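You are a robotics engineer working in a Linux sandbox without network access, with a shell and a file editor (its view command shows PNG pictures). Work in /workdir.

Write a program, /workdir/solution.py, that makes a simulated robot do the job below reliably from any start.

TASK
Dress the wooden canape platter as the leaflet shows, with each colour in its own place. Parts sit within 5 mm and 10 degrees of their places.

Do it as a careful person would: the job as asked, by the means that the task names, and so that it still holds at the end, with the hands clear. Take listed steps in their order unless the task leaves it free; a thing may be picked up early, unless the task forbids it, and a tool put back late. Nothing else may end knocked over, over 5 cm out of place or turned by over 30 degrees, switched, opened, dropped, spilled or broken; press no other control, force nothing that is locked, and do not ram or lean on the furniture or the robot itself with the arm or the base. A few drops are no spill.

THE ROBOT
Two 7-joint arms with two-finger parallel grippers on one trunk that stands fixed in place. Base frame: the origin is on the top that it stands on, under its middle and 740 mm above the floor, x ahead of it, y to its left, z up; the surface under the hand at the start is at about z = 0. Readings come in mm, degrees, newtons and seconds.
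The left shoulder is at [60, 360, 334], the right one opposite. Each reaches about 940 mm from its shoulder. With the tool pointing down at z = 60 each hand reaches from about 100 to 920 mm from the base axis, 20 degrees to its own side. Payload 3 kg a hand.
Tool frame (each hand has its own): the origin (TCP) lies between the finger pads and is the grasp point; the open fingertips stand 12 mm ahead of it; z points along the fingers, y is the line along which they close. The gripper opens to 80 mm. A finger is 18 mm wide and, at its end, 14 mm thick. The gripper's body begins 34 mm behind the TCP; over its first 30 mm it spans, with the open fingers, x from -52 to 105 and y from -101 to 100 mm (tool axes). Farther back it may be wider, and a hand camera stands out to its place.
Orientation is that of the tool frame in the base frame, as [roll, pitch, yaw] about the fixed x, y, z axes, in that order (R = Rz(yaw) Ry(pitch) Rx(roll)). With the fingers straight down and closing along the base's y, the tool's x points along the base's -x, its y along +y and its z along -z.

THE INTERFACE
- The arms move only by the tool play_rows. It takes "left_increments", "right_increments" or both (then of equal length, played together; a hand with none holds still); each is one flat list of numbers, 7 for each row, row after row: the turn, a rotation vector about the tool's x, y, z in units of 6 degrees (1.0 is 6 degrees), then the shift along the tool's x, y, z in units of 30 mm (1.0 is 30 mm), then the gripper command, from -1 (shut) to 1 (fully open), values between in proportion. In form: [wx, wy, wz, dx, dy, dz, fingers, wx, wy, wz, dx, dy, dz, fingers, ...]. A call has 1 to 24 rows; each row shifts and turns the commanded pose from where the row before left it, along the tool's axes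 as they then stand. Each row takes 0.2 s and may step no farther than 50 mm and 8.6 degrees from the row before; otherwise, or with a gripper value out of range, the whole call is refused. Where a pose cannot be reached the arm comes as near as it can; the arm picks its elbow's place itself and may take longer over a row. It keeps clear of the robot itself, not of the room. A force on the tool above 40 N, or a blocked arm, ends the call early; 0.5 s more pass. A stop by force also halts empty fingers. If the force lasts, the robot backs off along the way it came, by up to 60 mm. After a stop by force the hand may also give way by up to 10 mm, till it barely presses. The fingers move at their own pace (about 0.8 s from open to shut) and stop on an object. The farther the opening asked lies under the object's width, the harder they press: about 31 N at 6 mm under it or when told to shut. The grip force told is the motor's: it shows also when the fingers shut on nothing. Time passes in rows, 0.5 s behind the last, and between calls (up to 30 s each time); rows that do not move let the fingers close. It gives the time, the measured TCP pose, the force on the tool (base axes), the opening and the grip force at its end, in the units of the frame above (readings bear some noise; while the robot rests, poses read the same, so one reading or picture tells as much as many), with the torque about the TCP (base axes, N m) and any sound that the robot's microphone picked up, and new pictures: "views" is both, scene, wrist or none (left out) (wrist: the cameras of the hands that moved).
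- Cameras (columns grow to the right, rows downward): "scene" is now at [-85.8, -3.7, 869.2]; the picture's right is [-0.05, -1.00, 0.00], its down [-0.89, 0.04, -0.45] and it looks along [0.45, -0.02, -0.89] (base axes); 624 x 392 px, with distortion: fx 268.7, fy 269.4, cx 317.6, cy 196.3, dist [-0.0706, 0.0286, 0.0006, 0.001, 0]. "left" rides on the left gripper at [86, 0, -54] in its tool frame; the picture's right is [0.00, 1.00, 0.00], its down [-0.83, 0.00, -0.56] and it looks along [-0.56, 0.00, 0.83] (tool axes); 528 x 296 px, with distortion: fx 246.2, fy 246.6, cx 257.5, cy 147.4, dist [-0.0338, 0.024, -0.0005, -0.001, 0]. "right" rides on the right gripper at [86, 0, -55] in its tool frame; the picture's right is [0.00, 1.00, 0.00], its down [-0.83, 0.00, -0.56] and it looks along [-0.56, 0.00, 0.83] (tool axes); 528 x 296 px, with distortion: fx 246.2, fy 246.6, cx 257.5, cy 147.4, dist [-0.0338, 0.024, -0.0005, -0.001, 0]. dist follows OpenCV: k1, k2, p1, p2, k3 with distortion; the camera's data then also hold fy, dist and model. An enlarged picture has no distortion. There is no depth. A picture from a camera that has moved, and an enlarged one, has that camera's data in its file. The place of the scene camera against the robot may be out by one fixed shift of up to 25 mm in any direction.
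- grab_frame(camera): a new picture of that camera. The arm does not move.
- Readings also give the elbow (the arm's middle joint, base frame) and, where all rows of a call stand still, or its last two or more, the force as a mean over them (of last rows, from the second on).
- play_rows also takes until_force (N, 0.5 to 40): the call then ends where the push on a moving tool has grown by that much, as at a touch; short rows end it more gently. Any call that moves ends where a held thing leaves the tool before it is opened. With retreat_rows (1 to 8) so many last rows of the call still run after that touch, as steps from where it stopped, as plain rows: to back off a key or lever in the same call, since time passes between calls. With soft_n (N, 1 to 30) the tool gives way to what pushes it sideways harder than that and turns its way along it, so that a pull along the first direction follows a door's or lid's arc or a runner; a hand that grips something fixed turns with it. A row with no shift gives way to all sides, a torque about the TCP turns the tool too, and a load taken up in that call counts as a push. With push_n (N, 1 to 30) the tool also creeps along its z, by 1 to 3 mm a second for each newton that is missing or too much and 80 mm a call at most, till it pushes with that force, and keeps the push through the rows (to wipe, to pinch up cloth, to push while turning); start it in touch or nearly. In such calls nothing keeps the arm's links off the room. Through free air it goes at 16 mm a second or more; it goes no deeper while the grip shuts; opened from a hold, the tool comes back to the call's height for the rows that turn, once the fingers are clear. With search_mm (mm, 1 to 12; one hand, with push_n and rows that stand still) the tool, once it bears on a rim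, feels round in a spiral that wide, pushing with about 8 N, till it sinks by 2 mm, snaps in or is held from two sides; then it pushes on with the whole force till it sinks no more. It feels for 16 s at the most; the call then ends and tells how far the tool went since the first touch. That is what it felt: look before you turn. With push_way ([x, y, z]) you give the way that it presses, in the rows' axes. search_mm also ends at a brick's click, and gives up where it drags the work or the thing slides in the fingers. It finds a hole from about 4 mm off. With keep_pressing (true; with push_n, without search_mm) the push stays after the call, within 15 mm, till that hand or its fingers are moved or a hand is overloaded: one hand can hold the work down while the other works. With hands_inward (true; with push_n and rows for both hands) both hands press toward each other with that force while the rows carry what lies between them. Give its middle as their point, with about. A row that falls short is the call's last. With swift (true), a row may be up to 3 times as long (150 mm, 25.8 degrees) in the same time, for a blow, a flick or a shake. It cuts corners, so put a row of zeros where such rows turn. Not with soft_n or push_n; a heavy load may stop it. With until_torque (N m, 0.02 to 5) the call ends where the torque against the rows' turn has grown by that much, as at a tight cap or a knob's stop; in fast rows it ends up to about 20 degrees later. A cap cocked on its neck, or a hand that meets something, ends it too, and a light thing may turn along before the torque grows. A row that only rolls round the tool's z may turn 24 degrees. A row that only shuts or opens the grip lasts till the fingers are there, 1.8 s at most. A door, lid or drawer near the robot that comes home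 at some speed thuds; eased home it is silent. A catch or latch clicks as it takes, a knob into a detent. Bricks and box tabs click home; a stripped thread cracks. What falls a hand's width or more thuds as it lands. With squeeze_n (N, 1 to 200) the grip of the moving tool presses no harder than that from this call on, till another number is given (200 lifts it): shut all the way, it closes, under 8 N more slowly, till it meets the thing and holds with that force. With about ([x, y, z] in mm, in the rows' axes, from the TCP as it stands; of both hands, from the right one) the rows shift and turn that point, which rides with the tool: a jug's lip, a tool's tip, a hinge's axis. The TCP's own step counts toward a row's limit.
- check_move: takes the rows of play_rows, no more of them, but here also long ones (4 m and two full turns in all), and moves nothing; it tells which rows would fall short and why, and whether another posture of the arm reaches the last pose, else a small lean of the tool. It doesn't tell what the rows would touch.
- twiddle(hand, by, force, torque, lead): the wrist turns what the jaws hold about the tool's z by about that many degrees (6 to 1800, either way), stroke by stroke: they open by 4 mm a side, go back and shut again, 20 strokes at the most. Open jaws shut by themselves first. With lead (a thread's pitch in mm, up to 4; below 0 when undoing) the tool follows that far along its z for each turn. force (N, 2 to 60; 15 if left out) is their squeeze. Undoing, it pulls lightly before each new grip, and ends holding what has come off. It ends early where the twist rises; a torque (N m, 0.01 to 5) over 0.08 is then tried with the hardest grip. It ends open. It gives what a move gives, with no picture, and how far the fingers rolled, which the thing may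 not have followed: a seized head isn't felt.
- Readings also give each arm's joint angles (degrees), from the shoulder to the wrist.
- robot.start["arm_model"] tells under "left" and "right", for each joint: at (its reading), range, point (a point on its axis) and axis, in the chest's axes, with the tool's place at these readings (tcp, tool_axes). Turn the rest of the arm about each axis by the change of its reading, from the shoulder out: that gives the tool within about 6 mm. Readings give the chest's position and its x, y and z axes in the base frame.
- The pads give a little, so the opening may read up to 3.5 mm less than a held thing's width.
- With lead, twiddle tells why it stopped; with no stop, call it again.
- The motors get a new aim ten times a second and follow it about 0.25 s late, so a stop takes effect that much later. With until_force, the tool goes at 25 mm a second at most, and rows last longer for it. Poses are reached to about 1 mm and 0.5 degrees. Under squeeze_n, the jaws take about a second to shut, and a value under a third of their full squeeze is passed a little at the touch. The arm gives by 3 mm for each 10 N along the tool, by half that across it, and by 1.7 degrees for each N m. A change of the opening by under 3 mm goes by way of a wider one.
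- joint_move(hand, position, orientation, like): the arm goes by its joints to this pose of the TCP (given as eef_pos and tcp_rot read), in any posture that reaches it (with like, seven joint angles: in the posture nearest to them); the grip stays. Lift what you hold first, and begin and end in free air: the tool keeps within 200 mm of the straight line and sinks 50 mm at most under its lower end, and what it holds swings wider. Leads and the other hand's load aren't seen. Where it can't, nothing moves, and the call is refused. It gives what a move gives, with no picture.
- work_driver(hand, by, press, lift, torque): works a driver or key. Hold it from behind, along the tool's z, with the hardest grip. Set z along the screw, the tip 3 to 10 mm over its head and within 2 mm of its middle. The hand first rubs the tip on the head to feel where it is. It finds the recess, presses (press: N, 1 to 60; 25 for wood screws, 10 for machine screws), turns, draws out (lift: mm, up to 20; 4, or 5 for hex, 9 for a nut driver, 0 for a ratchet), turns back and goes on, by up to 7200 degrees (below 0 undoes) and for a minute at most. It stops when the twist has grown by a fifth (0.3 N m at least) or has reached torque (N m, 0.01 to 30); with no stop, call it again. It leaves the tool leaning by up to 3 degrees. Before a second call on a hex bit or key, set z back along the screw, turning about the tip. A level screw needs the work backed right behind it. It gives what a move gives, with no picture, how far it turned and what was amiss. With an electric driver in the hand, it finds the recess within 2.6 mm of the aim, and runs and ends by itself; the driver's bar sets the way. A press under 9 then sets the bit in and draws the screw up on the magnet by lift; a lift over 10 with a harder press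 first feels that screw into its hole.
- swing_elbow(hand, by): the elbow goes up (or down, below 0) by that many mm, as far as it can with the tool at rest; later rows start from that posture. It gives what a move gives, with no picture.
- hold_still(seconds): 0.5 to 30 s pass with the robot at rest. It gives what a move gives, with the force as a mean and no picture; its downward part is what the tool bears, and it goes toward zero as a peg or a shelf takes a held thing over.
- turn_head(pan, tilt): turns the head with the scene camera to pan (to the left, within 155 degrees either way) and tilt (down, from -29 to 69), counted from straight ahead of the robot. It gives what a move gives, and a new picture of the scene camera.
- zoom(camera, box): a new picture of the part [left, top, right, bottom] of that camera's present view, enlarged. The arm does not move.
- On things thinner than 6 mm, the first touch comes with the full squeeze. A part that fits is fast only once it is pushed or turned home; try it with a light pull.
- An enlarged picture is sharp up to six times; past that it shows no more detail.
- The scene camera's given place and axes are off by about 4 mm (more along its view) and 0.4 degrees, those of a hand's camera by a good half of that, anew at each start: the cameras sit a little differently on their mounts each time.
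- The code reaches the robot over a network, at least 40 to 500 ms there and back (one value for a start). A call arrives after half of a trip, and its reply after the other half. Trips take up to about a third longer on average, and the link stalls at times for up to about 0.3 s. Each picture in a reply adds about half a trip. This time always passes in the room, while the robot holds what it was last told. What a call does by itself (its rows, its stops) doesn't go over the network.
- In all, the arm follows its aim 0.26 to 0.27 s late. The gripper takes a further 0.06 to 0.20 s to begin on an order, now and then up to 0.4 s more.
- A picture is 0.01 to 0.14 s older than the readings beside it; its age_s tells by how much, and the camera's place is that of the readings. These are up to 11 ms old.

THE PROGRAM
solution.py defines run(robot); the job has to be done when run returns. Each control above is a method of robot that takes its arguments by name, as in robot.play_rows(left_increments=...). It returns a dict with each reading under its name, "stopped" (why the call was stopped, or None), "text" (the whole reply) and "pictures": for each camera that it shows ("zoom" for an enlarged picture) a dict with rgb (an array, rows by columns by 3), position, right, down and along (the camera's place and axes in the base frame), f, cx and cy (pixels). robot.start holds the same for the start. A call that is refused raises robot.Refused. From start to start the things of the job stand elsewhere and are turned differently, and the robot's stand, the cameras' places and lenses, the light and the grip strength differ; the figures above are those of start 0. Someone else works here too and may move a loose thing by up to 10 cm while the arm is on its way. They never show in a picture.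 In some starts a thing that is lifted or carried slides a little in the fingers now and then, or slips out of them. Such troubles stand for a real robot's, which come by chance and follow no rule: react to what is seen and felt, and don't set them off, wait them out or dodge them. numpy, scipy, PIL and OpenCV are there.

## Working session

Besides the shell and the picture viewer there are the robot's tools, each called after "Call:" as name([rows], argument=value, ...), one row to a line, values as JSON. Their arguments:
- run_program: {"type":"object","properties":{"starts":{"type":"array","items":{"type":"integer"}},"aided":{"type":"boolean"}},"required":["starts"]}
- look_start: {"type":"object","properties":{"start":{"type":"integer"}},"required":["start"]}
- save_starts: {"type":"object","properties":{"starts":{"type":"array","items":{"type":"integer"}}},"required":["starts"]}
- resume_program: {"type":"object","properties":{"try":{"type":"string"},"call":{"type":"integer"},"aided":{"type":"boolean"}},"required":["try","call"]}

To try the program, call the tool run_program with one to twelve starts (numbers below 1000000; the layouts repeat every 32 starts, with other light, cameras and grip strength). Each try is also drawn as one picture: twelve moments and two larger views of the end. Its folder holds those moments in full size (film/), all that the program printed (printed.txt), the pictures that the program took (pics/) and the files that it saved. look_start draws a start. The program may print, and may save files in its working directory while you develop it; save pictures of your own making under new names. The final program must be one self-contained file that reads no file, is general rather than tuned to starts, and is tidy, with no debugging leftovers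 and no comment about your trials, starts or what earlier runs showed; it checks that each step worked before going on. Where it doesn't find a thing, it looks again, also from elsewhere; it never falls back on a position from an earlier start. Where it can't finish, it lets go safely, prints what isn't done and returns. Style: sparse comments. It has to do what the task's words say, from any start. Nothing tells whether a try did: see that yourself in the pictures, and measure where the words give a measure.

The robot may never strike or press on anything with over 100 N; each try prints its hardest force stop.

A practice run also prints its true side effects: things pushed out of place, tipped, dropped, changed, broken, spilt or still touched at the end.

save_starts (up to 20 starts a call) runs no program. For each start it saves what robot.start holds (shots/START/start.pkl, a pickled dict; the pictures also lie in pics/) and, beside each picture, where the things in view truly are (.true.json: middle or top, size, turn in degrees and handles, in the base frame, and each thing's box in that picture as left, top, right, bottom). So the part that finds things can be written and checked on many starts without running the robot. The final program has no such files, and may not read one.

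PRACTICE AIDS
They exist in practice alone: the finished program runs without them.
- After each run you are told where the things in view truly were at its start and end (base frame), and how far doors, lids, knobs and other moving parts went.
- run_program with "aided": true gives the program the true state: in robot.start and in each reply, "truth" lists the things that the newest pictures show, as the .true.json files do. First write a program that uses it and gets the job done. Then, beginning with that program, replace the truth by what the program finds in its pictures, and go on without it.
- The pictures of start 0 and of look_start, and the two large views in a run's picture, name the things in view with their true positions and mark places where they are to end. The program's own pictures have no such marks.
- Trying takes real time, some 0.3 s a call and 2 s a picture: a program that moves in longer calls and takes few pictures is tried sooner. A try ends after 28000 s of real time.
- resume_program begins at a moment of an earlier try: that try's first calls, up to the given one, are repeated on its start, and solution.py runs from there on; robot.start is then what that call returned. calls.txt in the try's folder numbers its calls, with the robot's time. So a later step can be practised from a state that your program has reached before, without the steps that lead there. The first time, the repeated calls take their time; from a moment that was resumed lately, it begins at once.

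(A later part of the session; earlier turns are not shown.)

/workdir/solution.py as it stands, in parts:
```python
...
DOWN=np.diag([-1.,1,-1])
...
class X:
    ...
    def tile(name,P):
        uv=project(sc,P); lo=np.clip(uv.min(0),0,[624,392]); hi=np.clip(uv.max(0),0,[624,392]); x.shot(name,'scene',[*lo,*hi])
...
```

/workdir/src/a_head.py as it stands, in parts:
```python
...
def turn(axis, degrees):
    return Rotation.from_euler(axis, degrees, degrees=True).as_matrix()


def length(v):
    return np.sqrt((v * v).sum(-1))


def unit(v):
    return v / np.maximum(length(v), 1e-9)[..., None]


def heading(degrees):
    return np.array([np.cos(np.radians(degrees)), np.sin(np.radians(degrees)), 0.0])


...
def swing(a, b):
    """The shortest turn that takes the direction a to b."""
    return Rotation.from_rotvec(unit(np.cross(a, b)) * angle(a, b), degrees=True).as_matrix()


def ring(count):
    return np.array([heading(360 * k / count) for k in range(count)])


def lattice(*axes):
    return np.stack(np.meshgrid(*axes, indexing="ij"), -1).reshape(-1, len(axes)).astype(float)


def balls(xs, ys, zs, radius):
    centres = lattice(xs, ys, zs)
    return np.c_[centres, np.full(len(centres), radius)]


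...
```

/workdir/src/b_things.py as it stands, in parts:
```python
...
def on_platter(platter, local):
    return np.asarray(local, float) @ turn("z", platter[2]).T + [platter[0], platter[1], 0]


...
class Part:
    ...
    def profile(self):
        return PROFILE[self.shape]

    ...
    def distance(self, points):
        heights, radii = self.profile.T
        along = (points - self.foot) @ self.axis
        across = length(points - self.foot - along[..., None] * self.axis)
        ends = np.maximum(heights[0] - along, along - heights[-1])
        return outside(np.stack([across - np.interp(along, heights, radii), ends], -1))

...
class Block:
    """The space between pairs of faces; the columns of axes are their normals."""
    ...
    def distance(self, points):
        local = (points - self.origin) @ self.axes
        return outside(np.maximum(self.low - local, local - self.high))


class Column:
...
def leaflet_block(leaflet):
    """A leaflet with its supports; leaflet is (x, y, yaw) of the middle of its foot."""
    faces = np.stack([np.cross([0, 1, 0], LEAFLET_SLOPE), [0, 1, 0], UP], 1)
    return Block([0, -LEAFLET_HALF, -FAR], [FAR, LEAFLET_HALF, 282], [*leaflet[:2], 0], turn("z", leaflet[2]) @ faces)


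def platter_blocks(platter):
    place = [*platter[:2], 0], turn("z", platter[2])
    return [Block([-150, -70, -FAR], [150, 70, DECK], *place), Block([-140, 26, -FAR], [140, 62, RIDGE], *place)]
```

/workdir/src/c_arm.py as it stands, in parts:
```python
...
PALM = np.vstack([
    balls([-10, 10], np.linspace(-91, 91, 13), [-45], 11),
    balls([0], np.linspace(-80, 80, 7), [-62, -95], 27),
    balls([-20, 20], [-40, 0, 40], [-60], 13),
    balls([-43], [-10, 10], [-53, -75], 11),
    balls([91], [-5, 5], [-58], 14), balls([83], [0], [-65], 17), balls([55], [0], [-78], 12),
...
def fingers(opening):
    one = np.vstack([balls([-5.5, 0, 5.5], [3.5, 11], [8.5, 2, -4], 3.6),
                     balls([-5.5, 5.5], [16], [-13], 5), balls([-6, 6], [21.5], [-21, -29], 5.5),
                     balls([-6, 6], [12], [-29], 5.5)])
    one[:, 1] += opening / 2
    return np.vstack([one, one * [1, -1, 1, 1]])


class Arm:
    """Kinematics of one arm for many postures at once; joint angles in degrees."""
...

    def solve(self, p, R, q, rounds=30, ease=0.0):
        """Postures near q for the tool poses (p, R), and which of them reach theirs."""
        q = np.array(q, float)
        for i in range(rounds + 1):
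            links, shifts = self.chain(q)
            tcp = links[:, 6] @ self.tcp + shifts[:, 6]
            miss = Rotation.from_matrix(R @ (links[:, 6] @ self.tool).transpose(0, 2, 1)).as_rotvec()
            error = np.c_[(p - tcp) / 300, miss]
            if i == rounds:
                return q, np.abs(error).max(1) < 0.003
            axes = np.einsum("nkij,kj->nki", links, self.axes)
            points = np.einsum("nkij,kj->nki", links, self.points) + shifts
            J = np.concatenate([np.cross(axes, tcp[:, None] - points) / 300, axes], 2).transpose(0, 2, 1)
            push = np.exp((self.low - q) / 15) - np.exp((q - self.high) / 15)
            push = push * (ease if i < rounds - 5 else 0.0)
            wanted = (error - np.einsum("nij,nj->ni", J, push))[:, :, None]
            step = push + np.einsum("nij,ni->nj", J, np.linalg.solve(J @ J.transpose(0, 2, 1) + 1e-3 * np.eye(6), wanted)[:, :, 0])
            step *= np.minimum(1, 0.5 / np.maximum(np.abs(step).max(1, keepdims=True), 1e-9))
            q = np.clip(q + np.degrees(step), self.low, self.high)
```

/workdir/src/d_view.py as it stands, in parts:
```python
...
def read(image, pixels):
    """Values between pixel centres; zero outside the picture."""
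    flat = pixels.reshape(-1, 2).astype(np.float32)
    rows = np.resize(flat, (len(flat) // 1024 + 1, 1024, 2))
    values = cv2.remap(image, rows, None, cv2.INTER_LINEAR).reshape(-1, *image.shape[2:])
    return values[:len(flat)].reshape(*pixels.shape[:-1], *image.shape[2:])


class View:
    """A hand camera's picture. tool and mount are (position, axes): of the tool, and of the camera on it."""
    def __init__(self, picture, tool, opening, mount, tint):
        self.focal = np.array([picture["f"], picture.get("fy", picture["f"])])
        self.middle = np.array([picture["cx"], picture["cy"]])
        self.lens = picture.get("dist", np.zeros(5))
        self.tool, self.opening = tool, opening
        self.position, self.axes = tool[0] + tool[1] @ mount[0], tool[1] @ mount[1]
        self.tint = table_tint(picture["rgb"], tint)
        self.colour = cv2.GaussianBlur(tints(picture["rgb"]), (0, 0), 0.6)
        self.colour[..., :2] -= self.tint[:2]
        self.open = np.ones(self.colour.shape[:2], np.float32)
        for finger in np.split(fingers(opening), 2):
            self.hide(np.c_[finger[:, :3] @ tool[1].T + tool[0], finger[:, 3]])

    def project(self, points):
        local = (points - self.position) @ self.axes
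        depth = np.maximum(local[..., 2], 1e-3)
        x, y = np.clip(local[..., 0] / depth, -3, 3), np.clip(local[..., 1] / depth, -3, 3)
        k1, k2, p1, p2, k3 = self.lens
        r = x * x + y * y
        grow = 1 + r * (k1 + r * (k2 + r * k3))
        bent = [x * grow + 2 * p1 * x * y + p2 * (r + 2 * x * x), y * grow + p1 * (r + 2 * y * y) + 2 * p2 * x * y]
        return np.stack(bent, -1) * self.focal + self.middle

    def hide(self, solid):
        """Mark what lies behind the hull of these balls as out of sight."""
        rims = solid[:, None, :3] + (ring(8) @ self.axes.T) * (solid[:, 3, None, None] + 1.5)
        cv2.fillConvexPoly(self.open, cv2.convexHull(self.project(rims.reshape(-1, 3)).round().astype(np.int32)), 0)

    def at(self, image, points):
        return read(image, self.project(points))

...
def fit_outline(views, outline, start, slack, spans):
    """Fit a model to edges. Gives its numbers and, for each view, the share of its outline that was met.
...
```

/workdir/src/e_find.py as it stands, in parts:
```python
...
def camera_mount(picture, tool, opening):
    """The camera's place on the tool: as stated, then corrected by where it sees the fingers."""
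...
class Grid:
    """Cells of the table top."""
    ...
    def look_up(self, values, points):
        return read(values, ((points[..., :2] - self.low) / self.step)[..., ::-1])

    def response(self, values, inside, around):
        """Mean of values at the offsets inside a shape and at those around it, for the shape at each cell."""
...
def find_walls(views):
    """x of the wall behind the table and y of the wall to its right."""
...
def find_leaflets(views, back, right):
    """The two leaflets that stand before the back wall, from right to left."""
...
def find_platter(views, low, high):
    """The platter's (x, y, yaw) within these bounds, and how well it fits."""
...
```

```bash
cd /workdir; python - <<'E'
s=open('/workdir/src/d_view.py').read()
s=s.replace('''        x, y = np.clip(local[..., 0] / depth, -3, 3), np.clip(local[..., 1] / depth, -3, 3)
        k1, k2, p1, p2, k3 = self.lens
        r = x * x + y * y
''','''        x, y = np.clip(local[..., 0] / depth, -20, 20), np.clip(local[..., 1] / depth, -20, 20)
        k1, k2, p1, p2, k3 = self.lens
        r = np.minimum(x * x + y * y, 1.7)
''')
s=s.replace('''        rims = solid[:, None, :3] + (ring(8) @ self.axes.T) * (solid[:, 3, None, None] + 1.5)
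        cv2.fillConvexPoly(self.open, cv2.convexHull(self.project(rims.reshape(-1, 3)).round().astype(np.int32)), 0)
''','''        solid = solid[(solid[:, :3] - self.position) @ self.axes[:, 2] > 1.2 * solid[:, 3] + 20]
        if len(solid):
            ray = unit(solid[:, :3] - self.position)
            across = unit(np.cross(ray, self.axes[:, 0]))
            rims = ring(10)[:, :2] @ np.stack([across, np.cross(ray, across)], 1) * (solid[:, 3, None, None] + 1.5)
            pixels = self.project(solid[:, None, :3] + rims).reshape(-1, 2)
            cv2.fillConvexPoly(self.open, cv2.convexHull(pixels.round().astype(np.int32)), 0)
''')
s=s.replace('''        for finger in np.split(fingers(opening), 2):
            self.hide(np.c_[finger[:, :3] @ tool[1].T + tool[0], finger[:, 3]])
''','''        for finger in np.split(fingers(opening), 2):
            pad = finger[:, 2] > -6
            for piece in (finger[pad], finger[~pad | (np.abs(finger[:, 1]) > opening / 2 + 8)]):
                self.hide(np.c_[piece[:, :3] @ tool[1].T + tool[0], piece[:, 3]])
''')
open('/workdir/src/d_view.py','w').write(s)
s=open('/workdir/src/c_arm.py').read()
s=s.replace('''    def solve(self''','''    def own_room(self, body, hand, radii):
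        """How far the hand's balls and the wrist stay from the links above them."""
        def gap(centres, sizes, count):
            apart = length(centres[:, :, None] - body[:, None, :count]) - sizes[:, None] - self.radii[:count]
            return apart.min((1, 2))
        return np.minimum(gap(hand, radii, 13), gap(body[:, 13:], self.radii[13:], 6))

    def solve(self''')
open('/workdir/src/c_arm.py','w').write(s)
E
cat > src/f_parts.py <<'E'


# ---------------------------------------------------------------- finding the parts

def part_outline(part, view):
    heights, radii = part.profile.T
    frame = swing(UP, part.axis)
    eye = (view.position - part.foot) @ frame
    slopes = np.diff(radii) / np.diff(heights)
    # A face shows where the cosine of its bearing from the eye exceeds its limit; first and last are the ends.
    limits = np.r_[FAR * np.sign(eye[2] - heights[0]),
                   (radii[:-1] + slopes * (eye[2] - heights[:-1])) / max(length(eye[:2]), 1e-3),
                   FAR * np.sign(heights[-1] - eye[2])]
    toward, points, tangents = unit(eye * [1, 1, 0]), [], []
    for j, (height, radius) in enumerate(part.profile):
        out = ring(int(6 + radius))
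        points.append(out * radius + height * UP)
        tangents.append(np.cross(UP, out) * ((out @ toward > limits[j]) != (out @ toward > limits[j + 1]))[:, None])
    for j, (slope, limit) in enumerate(zip(slopes, limits[1:])):
        count = int(1 + (heights[j + 1] - heights[j]) / 5)
        rise = (heights[j + 1] - heights[j]) * (np.arange(count)[:, None] + 0.5) / count
        cosine = np.clip(limit, -1, 1)
        for side in (-1, 1):
            out = toward * cosine + side * np.sqrt(1 - cosine ** 2) * np.cross(UP, toward)
            points.append(out * (radii[j] + slope * rise) + (heights[j] + rise) * UP)
            tangents.append(np.tile((UP + slope * out) * (abs(limit) < 1), (count, 1)))
    points, tangents = np.vstack(points), np.vstack(tangents) @ frame.T
    wafer = (points[:, 2] < 71.5) & (part.shape == "cone")
    points = points @ frame.T + part.foot
    return [(points[mask], tangents[mask], part.middle, kind)
            for mask, kind in ((wafer, "tart"), (~wafer, part.kind)) if mask.any()]


def fit_part(views, guess, slack, spans):
    """The part's place from its outline; slack is for its middle's x, y, z and its axis's swing in plan and pitch."""
    side = unit(np.cross(UP, guess.axis)) if abs(guess.axis[2]) < 0.9 else np.array([0.0, 1.0, 0.0])
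    side = unit(side - (side @ guess.axis) * guess.axis)
    tilts = np.stack([side, np.cross(guess.axis, side)])

    def part(x):
        axis = unit(guess.axis + np.radians(x[3:]) @ tilts)
        return replace(guess, foot=x[:3] - axis * guess.profile[-1, 0] / 2, axis=axis)

    x, shares = fit_outline(views, lambda x, view: part_outline(part(x), view), [*guess.middle, 0, 0], slack, spans)
    return replace(part(x), score=shares.min())


def disc(inner, outer):
    cells = lattice(np.arange(-outer, outer + 1), np.arange(-outer, outer + 1), [0])
    return cells[(length(cells) >= inner) & (length(cells) <= outer)]


def peaks(grid, score, least, apart):
    top = (score > least) & (score == ndimage.maximum_filter(score, int(2 * apart / grid.step) + 1))
    return grid.points[top][np.argsort(-score[top])][:6]


def cone_guesses(view, kind, filling):
    """Cones, lying or standing, that could have their filling on the ray through this point."""
    def on_ray(z):
        return filling + (view.position - filling) * (z - filling[2]) / (view.position[2] - filling[2])

    wafer, axes = view.like("tart"), np.cos(np.radians(10)) * ring(72) + np.sin(np.radians(10)) * UP
    stem = on_ray(18) - axes[:, None] * np.arange(18, 70, 4)[:, None]
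    cover = view.at(cv2.blur(wafer, (3, 3)), stem).mean(1)
    best = ndimage.gaussian_filter1d(cover, 1.5, mode="wrap").argmax()
    lying = [Part(kind, on_ray(18) - 80 * axes[best], axes[best])] if cover[best] > 0.4 else []
    return lying + [Part(kind, on_ray(top - 10) - 80 * UP) for top in (94, 112)]


def find_parts(view, grid, floor, kinds=SHAPE):
    """The parts that a picture shows on the grid; floor tells the height of what they stand on."""
    found = []
    for kind in sorted(kinds, key=lambda kind: SHAPE[kind] != "cone"):
        shape = SHAPE[kind]
        radius = {"tart": 24, "cup": 14, "ball": 11, "cone": 11}[shape]
        like = view.at(view.like(kind) * view.open, grid.points + 14 * UP)
        inside, around = grid.response(like, disc(0, int(0.85 * radius)), disc(radius + 5, radius + 11))
        for point in peaks(grid, inside - around, 0.25, radius):
            point = point + 14 * UP
            if shape == "cone":
                guesses = cone_guesses(view, kind, point)
            else:
                ground = floor(point)
                point = point + (view.position - point) * (ground - 2) / (view.position[2] - 14)
                guesses = [Part(kind, np.r_[point[:2], ground])]
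            span = max(3.0, 1500 / length(point - view.position))
            fits = [fit_part([view], guess, [8, 8, 2] + ([8, 4] if guess.axis[2] < 0.9 else [0.5, 0.5]), [span, 2, 2])
                    for guess in guesses]
            found.append(max(fits, key=lambda part: part.score))
    kept = []
    for part in sorted(found, key=lambda part: -part.score):
        if part.score > 0.45 and all(other.distance(part.middle) > 5 for other in kept):
            kept.append(part)
    return kept
E
cat > src/g_world.py <<'E'


# ---------------------------------------------------------------- what stands in the way

CLUTTER = 34  # the height allowed for trays, the cone stand and other low things
STAND = [Block([-100, y - 95, -FAR], [132, y + 95, 140]) for y in (-360, 360)]
STAND += [Column(60, y, 62, 334) for y in (-360, 360)]
STAND += [Column(-25, 0, 62, 25), Block([-95, -32, -FAR], [62, 32, 120]), Block([-110, -30, -FAR], [-15, 30, FAR])]
STAND_HULLS = [balls([-100, 132], [y - 95, y + 95], [0, 60], 0) for y in (-360, 360)]
STAND_HULLS += [balls([60], [y], [60, 160, 260, 334], 66) for y in (-360, 360)]
STAND_HULLS += [balls([-60], [0], np.arange(0, 900, 60), 36), balls([-60, 35], [0], [100], 30)]


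class World:
    def __init__(self, back, right, leaflets):
        self.back, self.right, self.leaflets = back, right, leaflets
        self.platter, self.parts = None, []
        self.grid = Grid((back - 900, right), (back, right + 1300), 4)
        self.wood = np.zeros(self.grid.points.shape[:2], np.float32)
        self.from_clutter = self.wood.copy()

    def screens(self):
        """The tall things, which also block the view."""
        return STAND + [leaflet_block(leaflet) for leaflet in self.leaflets]

    def hulls(self):
        corners = [(*(np.array([0, side * LEAFLET_HALF, 0]) + edge * step), 0) for side in (-1, 1)
                   for edge in (307 * LEAFLET_SLOPE, np.array([190, 0, 0])) for step in np.linspace(0, 1, 5)]
        return STAND_HULLS + [np.c_[on_platter(leaflet, np.array(corners)[:, :3]), np.zeros(len(corners))]
                              for leaflet in self.leaflets]

    def floor(self, point):
        on_deck = self.platter is not None and platter_blocks(self.platter)[0].distance(point * [1, 1, 0]) < -5
        return DECK - 2.0 if on_deck else 1.0

    def note_table(self, view):
        self.wood = np.maximum(self.wood, view.at(view.like("table") * view.open, self.grid.points))
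        other = self.wood < 0.5
        for part in self.parts:
            near = length(self.grid.points - part.middle) < 90
            other[near] &= part.distance(self.grid.points[near] + part.middle[2] * UP) > 8
        other = ndimage.binary_opening(other, iterations=1)
        self.from_clutter = (ndimage.distance_transform_edt(~other) * self.grid.step).astype(np.float32)

    def room(self, centres, radii, skip=(), low=None):
        """How far each ball is from the nearest thing; the balls marked low may go down among the clutter."""
        x, y, z = np.moveaxis(centres, -1, 0)
        nearest = np.minimum(np.minimum(z, self.back - x), y - self.right)
        other_job = Block([self.back - 600, self.leaflets[1][1] - 140, -FAR], [FAR, FAR, 150])
        for thing in self.screens() + [other_job]:
            nearest = np.minimum(nearest, thing.distance(centres))
        down = z - radii < 150
        if down.any():
            points = centres[down]
            gaps = np.hypot(self.grid.look_up(self.from_clutter, points), np.maximum(points[:, 2] - CLUTTER, 0))
            if low is not None:
                gaps[np.broadcast_to(low, down.shape)[down]] = FAR
            for thing in platter_blocks(self.platter) if self.platter is not None else []:
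                gaps = np.minimum(gaps, thing.distance(points))
            sizes = np.broadcast_to(radii, down.shape)[down]
            for part in self.parts:
                near = length(points - part.middle) - sizes < 80
                if part not in skip and near.any():
                    gaps[near] = np.minimum(gaps[near], part.distance(points[near]))
            nearest[down] = np.minimum(nearest[down], gaps)
        return nearest - radii
E
cat > src/h_plan.py <<'E'


# ---------------------------------------------------------------- planning one arm's moves

class Planner:
    """Postures and ways for one arm, while the other stands still in the posture idle."""

    def __init__(self, world, arm, other, idle):
        self.world, self.arm, self.random = world, arm, np.random.default_rng()
        (p,), (R,) = other.pose(idle)
        self.idle = np.r_[other.body(idle)[0], [p + R @ [20, 0, -70]]], np.r_[other.radii, 130]

    def hand_room(self, p, R, opening, held=None, skip=(), among=False):
        """The hand's least clearance at each pose; among lets fingers and held part down among the clutter."""
        local = self.hand(opening, held)
        centres = np.einsum("nij,kj->nki", R, local[:, :3]) + p[:, None]
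        low = (np.arange(len(local)) >= len(PALM)) & among
        return self.world.room(centres, local[:, 3], skip, low).min(1)

    @staticmethod
    def hand(opening, held):
        return np.vstack([PALM + [0, 0, 0, 1.5], fingers(opening)] + ([held.balls()] if held else []))

    def arm_room(self, q):
        """The links' least clearance, and the hand's from the robot, less a margin."""
        body, (p, R) = self.arm.body(q), self.arm.pose(q)
        coarse = np.vstack([PALM[26:], balls([0], [-45, 45], [-8], 22)])
        hand = np.einsum("nij,kj->nki", R, coarse[:, :3]) + p[:, None]
        centres, radii = np.concatenate([body, hand], 1), np.r_[self.arm.radii, coarse[:, 3]]
        apart = length(centres[:, :, None] - self.idle[0]) - radii[:, None] - self.idle[1]
        rooms = [self.world.room(body[:, 4:], self.arm.radii[4:]).min(1), apart.min((1, 2)) - 20,
                 self.arm.own_room(body, hand, coarse[:, 3])]
        return np.min(rooms, 0) - 10

    def strain(self, q):
        """How awkward each posture is; infinite at a joint's limit."""
        spare = np.minimum(q - self.arm.low - [0, 0, 0, 12, 0, 0, 0], self.arm.high - q)
        twist = ((q[:, [0, 2, 4]] / [130, 100, 100]) ** 2).sum(1)
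        return np.where(spare.min(1) > 4, 2 * np.exp(-spare / 10).sum(1) + twist, np.inf)

    def postures(self, p, R, near, tries=3, rise=0):
        """The best posture for each tool pose and its cost; it must be able to rise from there."""
        count, arm = len(p), self.arm
        seeds = self.random.normal([0, 15, 0, 120, 0, 55, 0], [50, 35, 60, 15, 60, 25, 0], (tries, count, 7))
        seeds[0] = [0, 15, 0, 120, 0, 55, 0]
        bearing = np.degrees(np.arctan2(p[:, 1] - arm.points[0, 1], p[:, 0] - arm.points[0, 0]))
        seeds[..., 0] += np.sign(arm.axes[0, 2]) * bearing - seeds[..., 2] * 0.6
        seeds, p, R = seeds.reshape(-1, 7), np.tile(p, (tries, 1)), np.tile(R, (tries, 1, 1))
        left = arm.pose(seeds)[1].transpose(0, 2, 1) @ R
        roll = np.degrees(np.arctan2(left[:, 1, 0] - left[:, 0, 1], left[:, 0, 0] + left[:, 1, 1]))
        middle = (arm.low[6] + arm.high[6]) / 2
        seeds[:, 6] = (np.sign(arm.axes[6] @ arm.tool[:, 2]) * roll - middle + 180) % 360 - 180 + middle
        q, reached = arm.solve(p, R, np.clip(seeds, arm.low + 5, arm.high - 5), rounds=22, ease=0.25)
        cost = np.where(reached, self.strain(q) + length(q - near) / 150, np.inf)
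        for lift in {0, rise}:
            good = np.isfinite(cost)
            if good.any():
                there, reached = arm.solve(p[good] + lift * UP, R[good], q[good], rounds=4)
                room = self.arm_room(there)
                usable = reached & (room > 0) & np.isfinite(self.strain(there)) & (np.abs(there - q[good]).max(1) < 30)
                cost[good] += np.where(usable, np.exp(-room / 15), np.inf)
        best = cost.reshape(tries, count).argmin(0) * count + np.arange(count)
        return q[best], cost[best]

    def way(self, start, goal, opening, held):
        """Postures that lead from start to goal in straight joint moves, or None."""
        def room(q):
            return np.minimum(self.arm_room(q) + 8, self.hand_room(*self.arm.pose(q), opening, held))

        def free(q):
            needed = np.minimum(at_ends[0] - 2 + length(q - start) / 3, at_ends[1] - 2 + length(q - goal) / 3)
            return room(q) >= np.minimum(needed, 15)

        def passable(a, b):
            return free(np.linspace(a, b, int(length(b - a) / 2.5) + 2)).all()

        ends = np.array([start, goal])
        at_ends = room(ends)
        if passable(start, goal):
            return [goal]
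        both = np.vstack([ends, ends, ends, ends, ends.mean(0), ends.mean(0)])
        p, R = self.arm.pose(both)
        raised = self.arm.solve(p + np.array([40, 40, 100, 100, 200, 200, 350, 350, 80, 200])[:, None] * UP, R, both, 10)[0]
        for spread in (15, 35, 60):
            blend = self.random.random((80, 1))
            extra = raised[2] * blend + raised[3] * (1 - blend) + self.random.normal(0, spread, (80, 7))
            nodes = np.clip(np.vstack([raised, PARKED, extra]), self.arm.low + 4, self.arm.high - 4)
            nodes = np.vstack([ends, nodes[free(nodes)]])
            spans, known = length(nodes[:, None] - nodes) + 20, set()
            for _ in range(120):
                total, before = dijkstra(spans, indices=0, return_predecessors=True)
                if np.isinf(total[1]):
                    break
                chain = [1]
                while chain[-1]:
                    chain.append(before[chain[-1]])
                for a, b in zip(chain, chain[1:]):
                    if (a, b) not in known and not passable(nodes[a], nodes[b]):
                        spans[a, b] = spans[b, a] = 0
                        break
                    known.add((a, b))
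                else:
                    return list(nodes[chain[-2::-1]])
        return None

    def looks(self, target, distance, mount, near, wanted=None, tries=2):
        """Postures, best first, in which the camera has the target in sight; more of wanted in view is better."""
        frames, costs = [], []
        for lean in (0, 15, 30, 45):
            for bearing in self.random.uniform(0, 60) + np.arange(0, 360, 60 if lean else 360):
                for roll in range(0, 360, 30):
                    frames.append(Rotation.from_rotvec(heading(bearing) * lean, degrees=True).as_matrix() @ turn("z", roll) @ DOWN)
                    costs.append((lean / 22) ** 2)
        frames, costs = np.array(frames), np.array(costs)
        eyes = target - frames @ unit(np.array([0, -0.12, 1])) * distance
        R = frames @ mount[1].T
        p = eyes - R @ mount[0]
        rays = target + (eyes - target)[:, None] * np.linspace(0.04, 0.9, 20)[:, None]
        hidden = np.min([screen.distance(rays).min(1) for screen in self.world.screens()], 0) < 5
        keep = np.flatnonzero(~hidden & (self.hand_room(p, R, 80) > 20))
        if not len(keep):
            return []
        q, cost = self.postures(p[keep], R[keep], near, tries)
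        shade = length(rays[keep, :, None] - self.arm.body(q)[:, None]) - self.arm.radii
        idle = length(rays[keep, :, None] - self.idle[0]) - self.idle[1]
        cost += costs[keep] + np.where(np.minimum(shade.min((1, 2)), idle.min((1, 2))) > 10, 0, np.inf)
        if wanted is not None:
            x, y, z = np.einsum("nki,nij->jnk", wanted - eyes[keep, None], frames[keep])
            covered = ((np.abs(x) < z) & (y > -0.57 * z) & (y < 0.3 * z) & (x * x + y * y + z * z < SHARP ** 2)).sum(1)
            cost -= 8 * covered / max(covered.max(), 1)
        return [(cost[k], q[k]) for k in np.argsort(cost)[:4] if np.isfinite(cost[k])]
E
cat > src/i_hand.py <<'E'


# ---------------------------------------------------------------- moving and looking

PARKED = np.array([0.0, -34, 0, 109, 0, 120, 0])
SQUEEZE = 10
SHARP = 620  # parts are told apart up to this far from a camera


class Trouble(Exception):
    """A step did not work out."""


class Link:
    """The robot and its latest readings."""

    def __init__(self, robot):
        self.robot, self.state = robot, robot.start

    def call(self, control, **arguments):
        try:
            self.state = getattr(self.robot, control)(**arguments)
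        except self.robot.Refused as refusal:
            raise Trouble(f"{control} was refused: {refusal}") from None
        return self.state["stopped"]


class Hand:
    def __init__(self, link, name):
        self.link, self.name, self.arm = link, name, Arm(link.state, name)
        self.grip, self.held, self.tint = 80.0, None, None
        self.mount = camera_mount(link.state["pictures"][name], self.pose, self.opening)

    @property
    def pose(self):
        angles = self.link.state[f"{self.name}_tcp_rot"]
        return np.array(self.link.state[f"{self.name}_eef_pos"]), turn("xyz", angles)

    @property
    def joints(self):
        return np.array(self.link.state[f"{self.name}_joint angles"])

    @property
    def opening(self):
        return self.link.state[f"{self.name}_opening"]

    def rows(self, rows, **options):
        flat = [float(value) for row in rows for value in (*row, self.grip / 40 - 1)]
        return self.link.call("play_rows", **{f"{self.name}_increments": flat}, **options)

    def line(self, p, R=None, step=20, **options):
        """Move straight to a pose; tells why the move was stopped, if it was."""
        here, axes = self.pose
        spin = np.zeros(3) if R is None else Rotation.from_matrix(axes.T @ R).as_rotvec(degrees=True)
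        count = int(min(max(length(p - here) / step, length(spin) / 5) + 1, 24))
        rows = []
        for _ in range(count):
            rows.append([*(spin / count / 6), *((p - here) @ axes / count / 30)])
            axes = axes @ Rotation.from_rotvec(spin / count, degrees=True).as_matrix()
        return self.rows(rows, **options)

    def rise(self, by, step=20):
        return self.line(self.pose[0] + by * UP, step=step)

    def set_fingers(self, opening):
        if abs(min(opening, 80) - self.grip) > 0.5:
            self.grip = min(opening, 80)
            self.rows([np.zeros(6)] * 2, squeeze_n=SQUEEZE)

    def joint_move(self, goal):
        """Go straight through joint space, in steps short enough to leave the robot no other way."""
        start = self.joints
        for q in np.linspace(start, goal, int(np.abs((goal - start) / [40, 40, 50, 40, 70, 70, 120]).max()) + 2)[1:]:
            (p,), (R,) = self.arm.pose(q)
            stopped = self.link.call("joint_move", hand=self.name, position=p.tolist(), like=q.tolist(),
                                     orientation=Rotation.from_matrix(R).as_euler("xyz", degrees=True).tolist())
            if stopped:
                raise Trouble(stopped)

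    def view(self):
        picture = self.link.robot.grab_frame(camera=self.name)["pictures"][self.name]
        view = View(picture, self.pose, self.opening, self.mount, self.tint)
        if self.tint is None:
            self.tint = view.tint
        return view
E
cat > src/j_job.py <<'E'


# ---------------------------------------------------------------- the job

class Job:
    def __init__(self, robot):
        self.link = Link(robot)
        self.hands = [Hand(self.link, name) for name in ("left", "right")]
        self.world = None

    def other(self, hand):
        return self.hands[1 - self.hands.index(hand)]

    def planner(self, hand):
        return Planner(self.world, hand.arm, self.other(hand).arm, PARKED)

    def travel(self, hand, goal):
        other = self.other(hand)
        if goal is not PARKED and np.abs(other.joints - PARKED).max() > 12:
            self.travel(other, PARKED)
        planner = Planner(self.world, hand.arm, other.arm, other.joints)
        way = planner.way(hand.joints, goal, hand.opening, hand.held)
        if way is None:
            raise Trouble("there is no free way")
        for q in way:
            hand.joint_move(q)

    def view(self, hand):
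        view = hand.view()
        for solid in self.world.hulls():
            view.hide(solid)
        for each in self.hands:
            body = np.c_[each.arm.body(each.joints)[0], each.arm.radii + 5]
            for k in range(len(body) - (4 if each is hand else 1)):
                view.hide(body[k:k + 2])
        return view

    def look(self, target, distance, hands=None, wanted=None):
        """A picture of the target by whichever hand gets it most easily."""
        for tries, scale in ((2, 1), (6, 1.3)):
            options = [(cost + 1.5 * (length(self.other(hand).joints - PARKED) > 20), hand, q) for hand in hands or self.hands
                       for cost, q in self.planner(hand).looks(target, distance * scale, hand.mount, hand.joints, wanted, tries)]
            for _, hand, q in sorted(options, key=lambda option: option[0])[:3]:
                try:
                    self.travel(hand, q)
                    return hand, self.view(hand)
                except Trouble:
                    continue
        raise Trouble("no camera can be brought over that place")

    def take_in_room(self):
        for hand in self.hands:
            hand.set_fingers(80)
            hand.rise(max(480 - hand.pose[0][2], 0), step=35)
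            hand.joint_move(PARKED)
        views = [hand.view() for hand in self.hands]
        back, right = find_walls(views)
        self.world = world = World(back, right, find_leaflets(views, back, right))
        world.platter, _ = find_platter(views, (back - 640, right + 250), (world.leaflets[0][0] - 60, right + 950))
        for view in views:
            for solid in world.hulls():
                view.hide(solid)
            world.note_table(view)

    def search(self, enough, distance=430):
        """Look over the table, most hidden part first, until enough() holds."""
        world = self.world
        grid = Grid((world.back - 830, world.right + 70), (world.back - 40, world.right + 1080), 20)
        cells = grid.points + 12 * UP
        unseen = np.min([screen.distance(cells) for screen in world.screens()], 0) > 12
        while unseen.any() and not enough():
            crowd = ndimage.gaussian_filter(unseen.astype(float), 5, mode="constant") * unseen
            target = cells.reshape(-1, 3)[crowd.argmax()]
            try:
                _, view = self.look(target, distance, wanted=cells[unseen])
                self.take_stock(view)
                in_sight = view.at(cv2.erode(view.open, np.ones((15, 15)), borderValue=0), cells) > 0.99
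                unseen &= ~(in_sight & (length(cells - view.position) < SHARP))
            except Trouble:
                pass
            unseen &= length(cells - target) > 50
E
cat > src/z_dev.py <<'E'


import pickle, time
LOG = []
_view = Hand.view
def _dev_view(self):
    reply = self.link.robot.grab_frame(camera=self.name)
    picture = reply["pictures"][self.name]
    view = View(picture, self.pose, self.opening, self.mount, self.tint)
    if self.tint is None:
        self.tint = view.tint
    LOG.append(dict(pic=picture, hand=self.name, r={k: v for k, v in self.link.state.items() if k not in ("pictures", "arm_model")}, truth=reply.get("truth"), mount=self.mount, tint=self.tint, view=view))
    return view
Hand.view = _dev_view
_call = Link.call
DEV = []
def _dev_call(self, control, **a):
    t = self.state["clock"]
    try:
        s = _call(self, control, **a)
    except Trouble as e:
        print("REFUSED", e, a); raise
    if control == "joint_move":
        d = np.array(self.state[a["hand"] + "_joint angles"]) - a["like"]
        DEV.append((np.abs(d).max(), length(np.array(self.state[a["hand"] + "_eef_pos"]) - a["position"]), self.state["clock"] - t))
        if np.abs(d).max() > 8: print("posture", a["hand"], np.round(a["like"]), np.round(d))
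    if s: print("stopped", control, s[:80])
    return s
Link.call = _dev_call
Job.take_stock = lambda self, view: self.world.note_table(view)

def run(robot):
    t0 = time.time()
    job = Job(robot)
    try:
        job.take_in_room()
        job.search(lambda: False)
        n = len(LOG)
        truth = {}
        for e in LOG:
            for t in e["truth"] or []: truth[t["name"], tuple(t["centre"])] = t
        seen = set()
        for (name, c), t in truth.items():
            if name not in seen and ("cone" in name or np.random.rand() < .6):
                seen.add(name)
                try: job.look(np.array(c), 250)
                except Trouble as e: print("look", name, c, e)
        d = np.array(DEV)
        print("views", n, len(LOG), "things", len(truth), "moves", len(d), "dev", d.mean(0).round(2), d.max(0).round(2), "clock", job.link.state["clock"], round(time.time() - t0))
    finally:
        for e in LOG: e["open"] = e.pop("view").open.astype(np.uint8)
        w = job.world
        pickle.dump(dict(log=LOG, room=(w.back, w.right, w.leaflets, w.platter), wood=w.wood), open("out.pkl", "wb"))
E
cat > build.sh <<'E'
#!/bin/sh
cd /workdir; if [ "$1" = dev ]; then cat src/[a-z]_*.py > solution.py; else cat src/[a-y]_*.py > solution.py; fi; python -m py_compile solution.py && wc -l solution.py
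E
chmod +x build.sh; ./build.sh dev
cat > tmp/fake.py <<'E'
# offline stand-in for the robot: kinematics only
exec(open('/workdir/tmp/dev.py').read())
def fakejob(s):
    o=pickle.load(open(f'/workdir/runs/009_start{s}/out.pkl','rb')); st=pickle.load(open(f'/workdir/shots/{s}/start.pkl','rb'))
    class R:
        start=st; Refused=Exception
        def __init__(s): s.st=dict(st); s.arms={h:Arm(st,h) for h in('left','right')}; s.n=0
        def joint_move(s,hand,position,orientation,like):
            s.st=dict(s.st); s.st[hand+'_joint angles']=like; s.st[hand+'_eef_pos']=position; s.st[hand+'_tcp_rot']=orientation; s.n+=1; return s.st
        def play_rows(s,**k): return s.st
        def grab_frame(s,camera): return dict(pictures={camera:o[camera]['pic']})
    return Job(R())
E
cat > tmp/t.py <<'E'
exec(open('/workdir/tmp/fake.py').read())
for s in (0,14):
    job=fakejob(s); job.take_in_room(); print(job.world.leaflets,job.world.platter, job.hands[0].pose)
    def ts(view):
        h=[h for h in job.hands if length(h.joints-PARKED)>1][0]
        print(h.name,view.position.round(),view.axes[:,2],h.joints.round(),job.link.robot.n,round(time.time()-t0,1))
    job.take_stock=ts; t0=time.time()
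    job.search(lambda:False)
E
python tmp/t.py
```

```text
1052 solution.py
[array([577.7 , -11.79,  -1.08]), array([581.06, 743.12,  -0.16])] [386.49   2.71 -90.32] (array([332.41, 360.12, 598.36]), array([[-0.97,  0.  , -0.26],
       [ 0.  ,  1.  ,  0.  ],
       [ 0.26,  0.  , -0.97]]))
left [349.   2. 439.] [ 0. -0. -1.] [ 38.   5.   1. 110.  21.  93.  35.] 3 1.3
left [ 602. -219.  411.] [ 0.04 -0.26 -0.97] [38. 32.  6. 88. 56. 37. 91.] 4 2.0
left [618. 393. 439.] [ 0.  0. -1.] [-19.   8.   2. 108.  33.  77.  61.] 7 3.1
left [197. 158. 411.] [-0.26 -0.04 -0.97] [  3. -29.  28. 149.  32. 104.  16.] 9 4.0
right [ 251. -460.  412.] [-0.26 -0.03 -0.97] [ -7. -31.   5. 153. -19. 101. -32.] 13 4.5
right [ 522. -204.  439.] [-0. -0. -1.] [  6.  11.   1. 102.  20.  95.  34.] 15 5.5
right [526. -93. 434.] [ 0.19  0.17 -0.97] [21. 19.  1. 89. 17. 91. 17.] 16 6.5
left [ 14. 611. 420.] [ 0.16 -0.2  -0.97] [-35. -33. -47. 141. -18. 106. -11.] 19 7.3
left [ 169. -193.  412.] [-0.25 -0.05 -0.97] [ 62.   4.   2. 123.  54.  67.  67.] 22 8.2
left [593. 166. 438.] [ 0.12  0.23 -0.97] [  7.   9.   2. 103.  18.  77.  63.] 24 9.0
left [ 529. -137.  424.] [ 0.22 -0.13 -0.97] [ 32.  19.   5. 100.  41.  50.  69.] 25 9.7
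left [162. 508. 439.] [ 0. -0. -1.] [-13. -43. -26. 150. -16. 105.   4.] 27 10.6
[array([ 483.62, -596.42,   -0.13]), array([485.23, 148.12,  -0.07])] [ 291.1  -600.18  -90.15] (array([332.53, 360.1 , 598.48]), array([[-0.97,  0.  , -0.26],
       [ 0.  ,  1.  ,  0.  ],
       [ 0.26,  0.  , -0.97]]))
right [ 206. -788.  439.] [ 0.  0. -1.] [-60.   7.  -1. 107. -17.  96. -28.] 7 1.0
right [ 402. -171.  439.] [-0. -0. -1.] [ 47.  -9.  -2. 127. -24.  88. -38.] 10 2.0
right [ 522. -891.  439.] [-0. -0. -1.] [ -38.   12.   -5.  109.  -37.   41. -108.] 13 3.0
right [ 101. -570.  411.] [-0.26 -0.03 -0.97] [-47. -41.   3. 162. -31.  95. -37.] 15 4.1
right [-142. -156.  439.] [-0. -0. -1.] [ 88. -26.  47. 133.   6.  98. -24.] 21 16.9
right [ 422. -587.  435.] [ 0.21  0.15 -0.97] [-26.   1.  -0. 112.  -3.  91. -28.] 26 42.7
right [ -98. -486.  417.] [-0.11  0.23 -0.97] [-68. -49. -53. 146. -31. 117.  29.] 28 43.4
right [511. -82. 439.] [ 0. -0. -1.] [  33.  -20.    4.  146.  -38.   30. -114.] 31 44.0
right [ 536. -318.  439.] [-0. -0. -1.] [ 19. -18.   1. 140. -40.  58. -78.] 32 44.5
right [ 480. -806.  434.] [ 0.25  0.07 -0.97] [-33.   5.  -4. 114. -29.  52. -77.] 34 45.1
right [-144. -238.  439.] [-0. -0. -1.] [125. -28.  11. 143.  13.  99.  11.] 41 56.4
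right [-224. -324.  412.] [ 0.19 -0.18 -0.97] [127. -18.  24. 141.  25. 102.  24.] 42 57.3
right [ 458. -848.  439.] [ 0. -0. -1.] [-28.  18. -41. 100.  47.  77.  66.] 47 64.3
right [ 514. -389.  427.] [ 0.25 -0.06 -0.97] [-20. -11.   0. 134.  39.  62.  46.] 48 64.8
right [ 578. -848.  439.] [ 0. -0. -1.] [-56.  25.   2.  86.  36.  69.  82.] 50 65.3
right [ 168. -506.  439.] [ 0.  0. -1.] [-47. -37.  -8. 149.  -1. 101.   8.] 52 66.2
```

```bash
cd /workdir; sed -i 's/Grid((world.back - 830, world.right + 70)/Grid((world.back - 760, world.right + 110)/' src/j_job.py; ./build.sh dev
```

```text
1052 solution.py
```

Call:
run_program(starts=[0,1,7,14], aided=true)

```text
start 0: the program ran to its end; ended at 108 s after 61 calls; force stops 0; side effects: none; picture: runs/010_start0/film.png
truly, at the start (base frame, mm): canape platter middle [390.0, 0.0, 24.0], turned -90.0 degrees; tart shell middle [372.0, 266.0, 12.0], turned 42.0 degrees; beetroot cup middle [129.0, -42.0, 11.0], turned 10.0 degrees; mozzarella pearl middle [103.0, -222.0, 11.0], turned -133.0 degrees; salmon cone middle [368.0, 410.0, 11.0], turned 97.0 degrees; tart shell middle [269.0, 2.0, 8.0], turned -27.0 degrees; cucumber cup middle [266.0, -79.0, 11.0], turned -154.0 degrees; cherry tomato middle [219.0, -397.0, 11.0], turned -155.0 degrees; avocado cone middle [454.0, 354.0, 11.0], turned 75.0 degrees; tart shell middle [619.0, 315.0, 8.0], turned -90.0 degrees; beetroot cup middle [472.0, -261.0, 15.0], turned 165.0 degrees; mozzarella pearl middle [182.0, -188.0, 11.0], turned 2.0 degrees; avocado cone middle [208.0, 103.0, 11.0], turned -89.0 degrees; tart shell middle [509.0, 138.0, 8.0], turned -20.0 degrees; cucumber cup middle [500.0, -71.0, 11.0], turned -124.0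 degrees; cherry tomato middle [215.0, -299.0, 11.0], turned 99.0 degrees
truly, at the end (base frame, mm): canape platter middle [390.0, 0.0, 24.0], turned -90.0 degrees; tart shell middle [372.0, 266.0, 12.0], turned 42.0 degrees; beetroot cup middle [129.0, -42.0, 11.0], turned 10.0 degrees; mozzarella pearl middle [103.0, -222.0, 11.0], turned -133.0 degrees; salmon cone middle [368.0, 410.0, 11.0], turned 97.0 degrees; tart shell middle [269.0, 2.0, 8.0], turned -27.0 degrees; cucumber cup middle [266.0, -79.0, 11.0], turned -154.0 degrees; cherry tomato middle [219.0, -397.0, 11.0], turned -155.0 degrees; avocado cone middle [454.0, 354.0, 11.0], turned 75.0 degrees; tart shell middle [619.0, 315.0, 8.0], turned -90.0 degrees; beetroot cup middle [472.0, -261.0, 15.0], turned 165.0 degrees; mozzarella pearl middle [182.0, -188.0, 11.0], turned 2.0 degrees; avocado cone middle [208.0, 103.0, 11.0], turned -89.0 degrees; tart shell middle [509.0, 138.0, 8.0], turned -20.0 degrees; cucumber cup middle [500.0, -71.0, 11.0], turned -124.0 degrees; cherry tomato middle [215.0, -299.0, 11.0], turned 99.0 degrees
views 14 20 things 16 moves 39 dev [1.21 0.77 2.67] [6.71 2.72 6.2 ] clock 107.9 121

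start 1: the program ran to its end; ended at 90 s after 53 calls; force stops 0; side effects: none; picture: runs/010_start1/film.png
truly, at the start (base frame, mm): canape platter middle [390.0, 0.0, 24.0], turned -90.0 degrees; tart shell middle [255.0, 93.0, 8.0], turned 141.0 degrees; beetroot cup middle [221.0, -60.0, 11.0], turned 83.0 degrees; mozzarella pearl middle [118.0, -205.0, 11.0], turned 178.0 degrees; salmon cone middle [528.0, 75.0, 11.0], turned -168.0 degrees; tart shell middle [349.0, 304.0, 12.0], turned -56.0 degrees; cucumber cup middle [373.0, -385.0, 11.0], turned -6.0 degrees; cherry tomato middle [287.0, -115.0, 11.0], turned 42.0 degrees; avocado cone middle [526.0, 370.0, 11.0], turned -24.0 degrees; tart shell middle [98.0, 198.0, 8.0], turned 86.0 degrees; beetroot cup middle [192.0, -182.0, 11.0], turned -173.0 degrees; mozzarella pearl middle [488.0, -372.0, 11.0], turned -154.0 degrees; avocado cone middle [511.0, -27.0, 11.0], turned -27.0 degrees; tart shell middle [335.0, 393.0, 8.0], turned 34.0 degrees; cucumber cup middle [376.0, -232.0, 15.0], turned -173.0 degrees; cherry tomato middle [658.0, -226.0, 11.0], turned 72.0 degrees
truly, at the end (base frame, mm): canape platter middle [390.0, 0.0, 24.0], turned -90.0 degrees; tart shell middle [255.0, 93.0, 8.0], turned 141.0 degrees; beetroot cup middle [221.0, -60.0, 11.0], turned 83.0 degrees; mozzarella pearl middle [118.0, -205.0, 11.0], turned 178.0 degrees; salmon cone middle [528.0, 75.0, 11.0], turned -168.0 degrees; tart shell middle [349.0, 304.0, 12.0], turned -56.0 degrees; cucumber cup middle [373.0, -385.0, 11.0], turned -6.0 degrees; cherry tomato middle [287.0, -115.0, 11.0], turned 42.0 degrees; avocado cone middle [526.0, 370.0, 11.0], turned -24.0 degrees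; tart shell middle [98.0, 198.0, 8.0], turned 86.0 degrees; beetroot cup middle [192.0, -182.0, 11.0], turned -173.0 degrees; mozzarella pearl middle [488.0, -372.0, 11.0], turned -154.0 degrees; avocado cone middle [511.0, -27.0, 11.0], turned -27.0 degrees; cucumber cup middle [376.0, -232.0, 15.0], turned -173.0 degrees; cherry tomato middle [658.0, -226.0, 11.0], turned 72.0 degrees; salmon cone middle [631.0, 275.0, 11.0], turned -94.0 degrees
views 13 19 things 16 moves 32 dev [1.58 0.75 2.7 ] [5.15 1.97 6.4 ] clock 89.9 109

start 7: the program ran to its end; ended at 125 s after 61 calls; force stops 0; side effects: none; picture: runs/010_start7/film.png
truly, at the start (base frame, mm): canape platter middle [368.0, -78.0, 24.0], turned 150.0 degrees; tart shell middle [493.0, 318.0, 8.0], turned 145.0 degrees; beetroot cup middle [450.0, -256.0, 15.0], turned -11.0 degrees; mozzarella pearl middle [382.0, -470.0, 11.0], turned -20.0 degrees; salmon cone middle [387.0, 105.0, 11.0], turned -67.0 degrees; tart shell middle [321.0, 178.0, 12.0], turned 105.0 degrees; cucumber cup middle [495.0, -439.0, 11.0], turned -119.0 degrees; avocado cone middle [590.0, 276.0, 11.0], turned -158.0 degrees; tart shell middle [235.0, 306.0, 12.0], turned -45.0 degrees; beetroot cup middle [619.0, -289.0, 11.0], turned -145.0 degrees; mozzarella pearl middle [404.0, -416.0, 11.0], turned 126.0 degrees; avocado cone middle [468.0, 113.0, 11.0], turned -52.0 degrees; tart shell middle [321.0, 292.0, 12.0], turned 145.0 degrees; cucumber cup middle [143.0, -232.0, 11.0], turned 134.0 degrees; cherry tomato middle [480.0, -340.0, 15.0], turned 90.0 degrees; salmon cone middle [463.0, 168.0, 49.0], turned 90.0 degrees
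truly, at the end (base frame, mm): canape platter middle [368.0, -78.0, 24.0], turned 150.0 degrees; tart shell middle [493.0, 318.0, 8.0], turned 145.0 degrees; beetroot cup middle [450.0, -256.0, 15.0], turned -11.0 degrees; mozzarella pearl middle [382.0, -470.0, 11.0], turned -20.0 degrees; salmon cone middle [387.0, 105.0, 11.0], turned -67.0 degrees; tart shell middle [321.0, 178.0, 12.0], turned 105.0 degrees; cucumber cup middle [495.0, -439.0, 11.0], turned -119.0 degrees; cherry tomato middle [179.0, -365.0, 11.0], turned 39.0 degrees; avocado cone middle [590.0, 276.0, 11.0], turned -158.0 degrees; tart shell middle [235.0, 306.0, 12.0], turned -45.0 degrees; beetroot cup middle [619.0, -289.0, 11.0], turned -145.0 degrees; mozzarella pearl middle [404.0, -416.0, 11.0], turned 126.0 degrees; avocado cone middle [468.0, 113.0, 11.0], turned -52.0 degrees; tart shell middle [321.0, 292.0, 12.0], turned 145.0 degrees; cucumber cup middle [143.0, -232.0, 11.0], turned 134.0 degrees; cherry tomato middle [480.0, -340.0, 15.0], turned 90.0 degrees
views 14 21 things 17 moves 38 dev [1.07 0.76 3.15] [6.73 1.71 7.4 ] clock 124.3 141

start 14: the program ran to its end; ended at 170 s after 99 calls; force stops 0; side effects: none; picture: runs/010_start14/film.png
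truly, at the start (base frame, mm): canape platter middle [290.0, -600.0, 24.0], turned -90.0 degrees; tart shell middle [279.0, -294.0, 12.0], turned -88.0 degrees; beetroot cup middle [36.0, -895.0, 11.0], turned -2.0 degrees; mozzarella pearl middle [146.0, -634.0, 11.0], turned -93.0 degrees; salmon cone middle [101.0, -186.0, 11.0], turned -33.0 degrees; tart shell middle [137.0, -491.0, 8.0], turned -167.0 degrees; cucumber cup middle [394.0, -509.0, 11.0], turned 2.0 degrees; cherry tomato middle [41.0, -740.0, 11.0], turned 118.0 degrees; avocado cone middle [405.0, -453.0, 11.0], turned 85.0 degrees; tart shell middle [425.0, -236.0, 8.0], turned -149.0 degrees; beetroot cup middle [175.0, -683.0, 11.0], turned 127.0 degrees; mozzarella pearl middle [290.0, -986.0, 11.0], turned 120.0 degrees; avocado cone middle [419.0, -578.0, 11.0], turned 49.0 degrees; tart shell middle [198.0, -405.0, 12.0], turned 85.0 degrees; cucumber cup middle [430.0, -743.0, 11.0], turned -7.0 degrees; cherry tomato middle [-8.0, -677.0, 11.0], turned 65.0 degrees
truly, at the end (base frame, mm): canape platter middle [290.0, -600.0, 24.0], turned -90.0 degrees; tart shell middle [279.0, -294.0, 12.0], turned -88.0 degrees; beetroot cup middle [36.0, -895.0, 11.0], turned -2.0 degrees; salmon cone middle [101.0, -186.0, 11.0], turned -33.0 degrees; cucumber cup middle [394.0, -509.0, 11.0], turned 2.0 degrees; cherry tomato middle [41.0, -740.0, 11.0], turned 118.0 degrees; avocado cone middle [405.0, -453.0, 11.0], turned 85.0 degrees; tart shell middle [425.0, -236.0, 8.0], turned -149.0 degrees; mozzarella pearl middle [290.0, -986.0, 11.0], turned 120.0 degrees; avocado cone middle [419.0, -578.0, 11.0], turned 49.0 degrees; cherry tomato middle [-8.0, -677.0, 11.0], turned 65.0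 degrees; salmon cone middle [6.0, -501.0, 11.0], turned 61.0 degrees; cone stand middle [395.0, -350.0, 15.0], turned -90.0 degrees; pusher block middle [315.0, -140.0, 20.0], turned 90.0 degrees; pressing plate middle [400.0, -105.0, 18.0], turned -90.0 degrees; pastry tray middle [217.0, -336.0, 6.0], turned -86.0 degrees
posture right [-19.   2.  -1. 113. -17.  95. -28.] [-15.   0.  15.   0.  -0.   0.   0.]
posture right [-25.   2.  -2. 111. -16.  83. -21.] [ 16.   0. -17.  -0.   1.  -0.  -0.]
posture right [-18.  -2.   0. 115.   1.  91. -21.] [ 14.  -0. -13.   0.  -1.  -0.   1.]
posture right [-23.   1.   2. 109.  -2.  90.  20.] [ 15.  -0. -16.   0.   0.  -0.  -0.]
posture right [ 13.  -2.   1. 121.  34.  75.  61.] [-9.  0.  9. -0. -0.  0.  0.]
posture right [-44.   3.  -0. 150.  -8.  76. -11.] [ 14.  -0. -14.   0.   1.  -0.  -1.]
posture right [ 28.   3.   2. 141.  34.  60.  36.] [-11.   0.  11.   0.  -1.  -0.   1.]
look canape leaflet (579.0, -600.0, 133.0) no camera can be brought over that place
views 21 33 things 28 moves 64 dev [2.82 0.75 2.59] [16.56  1.94  6.3 ] clock 169.9 204
```

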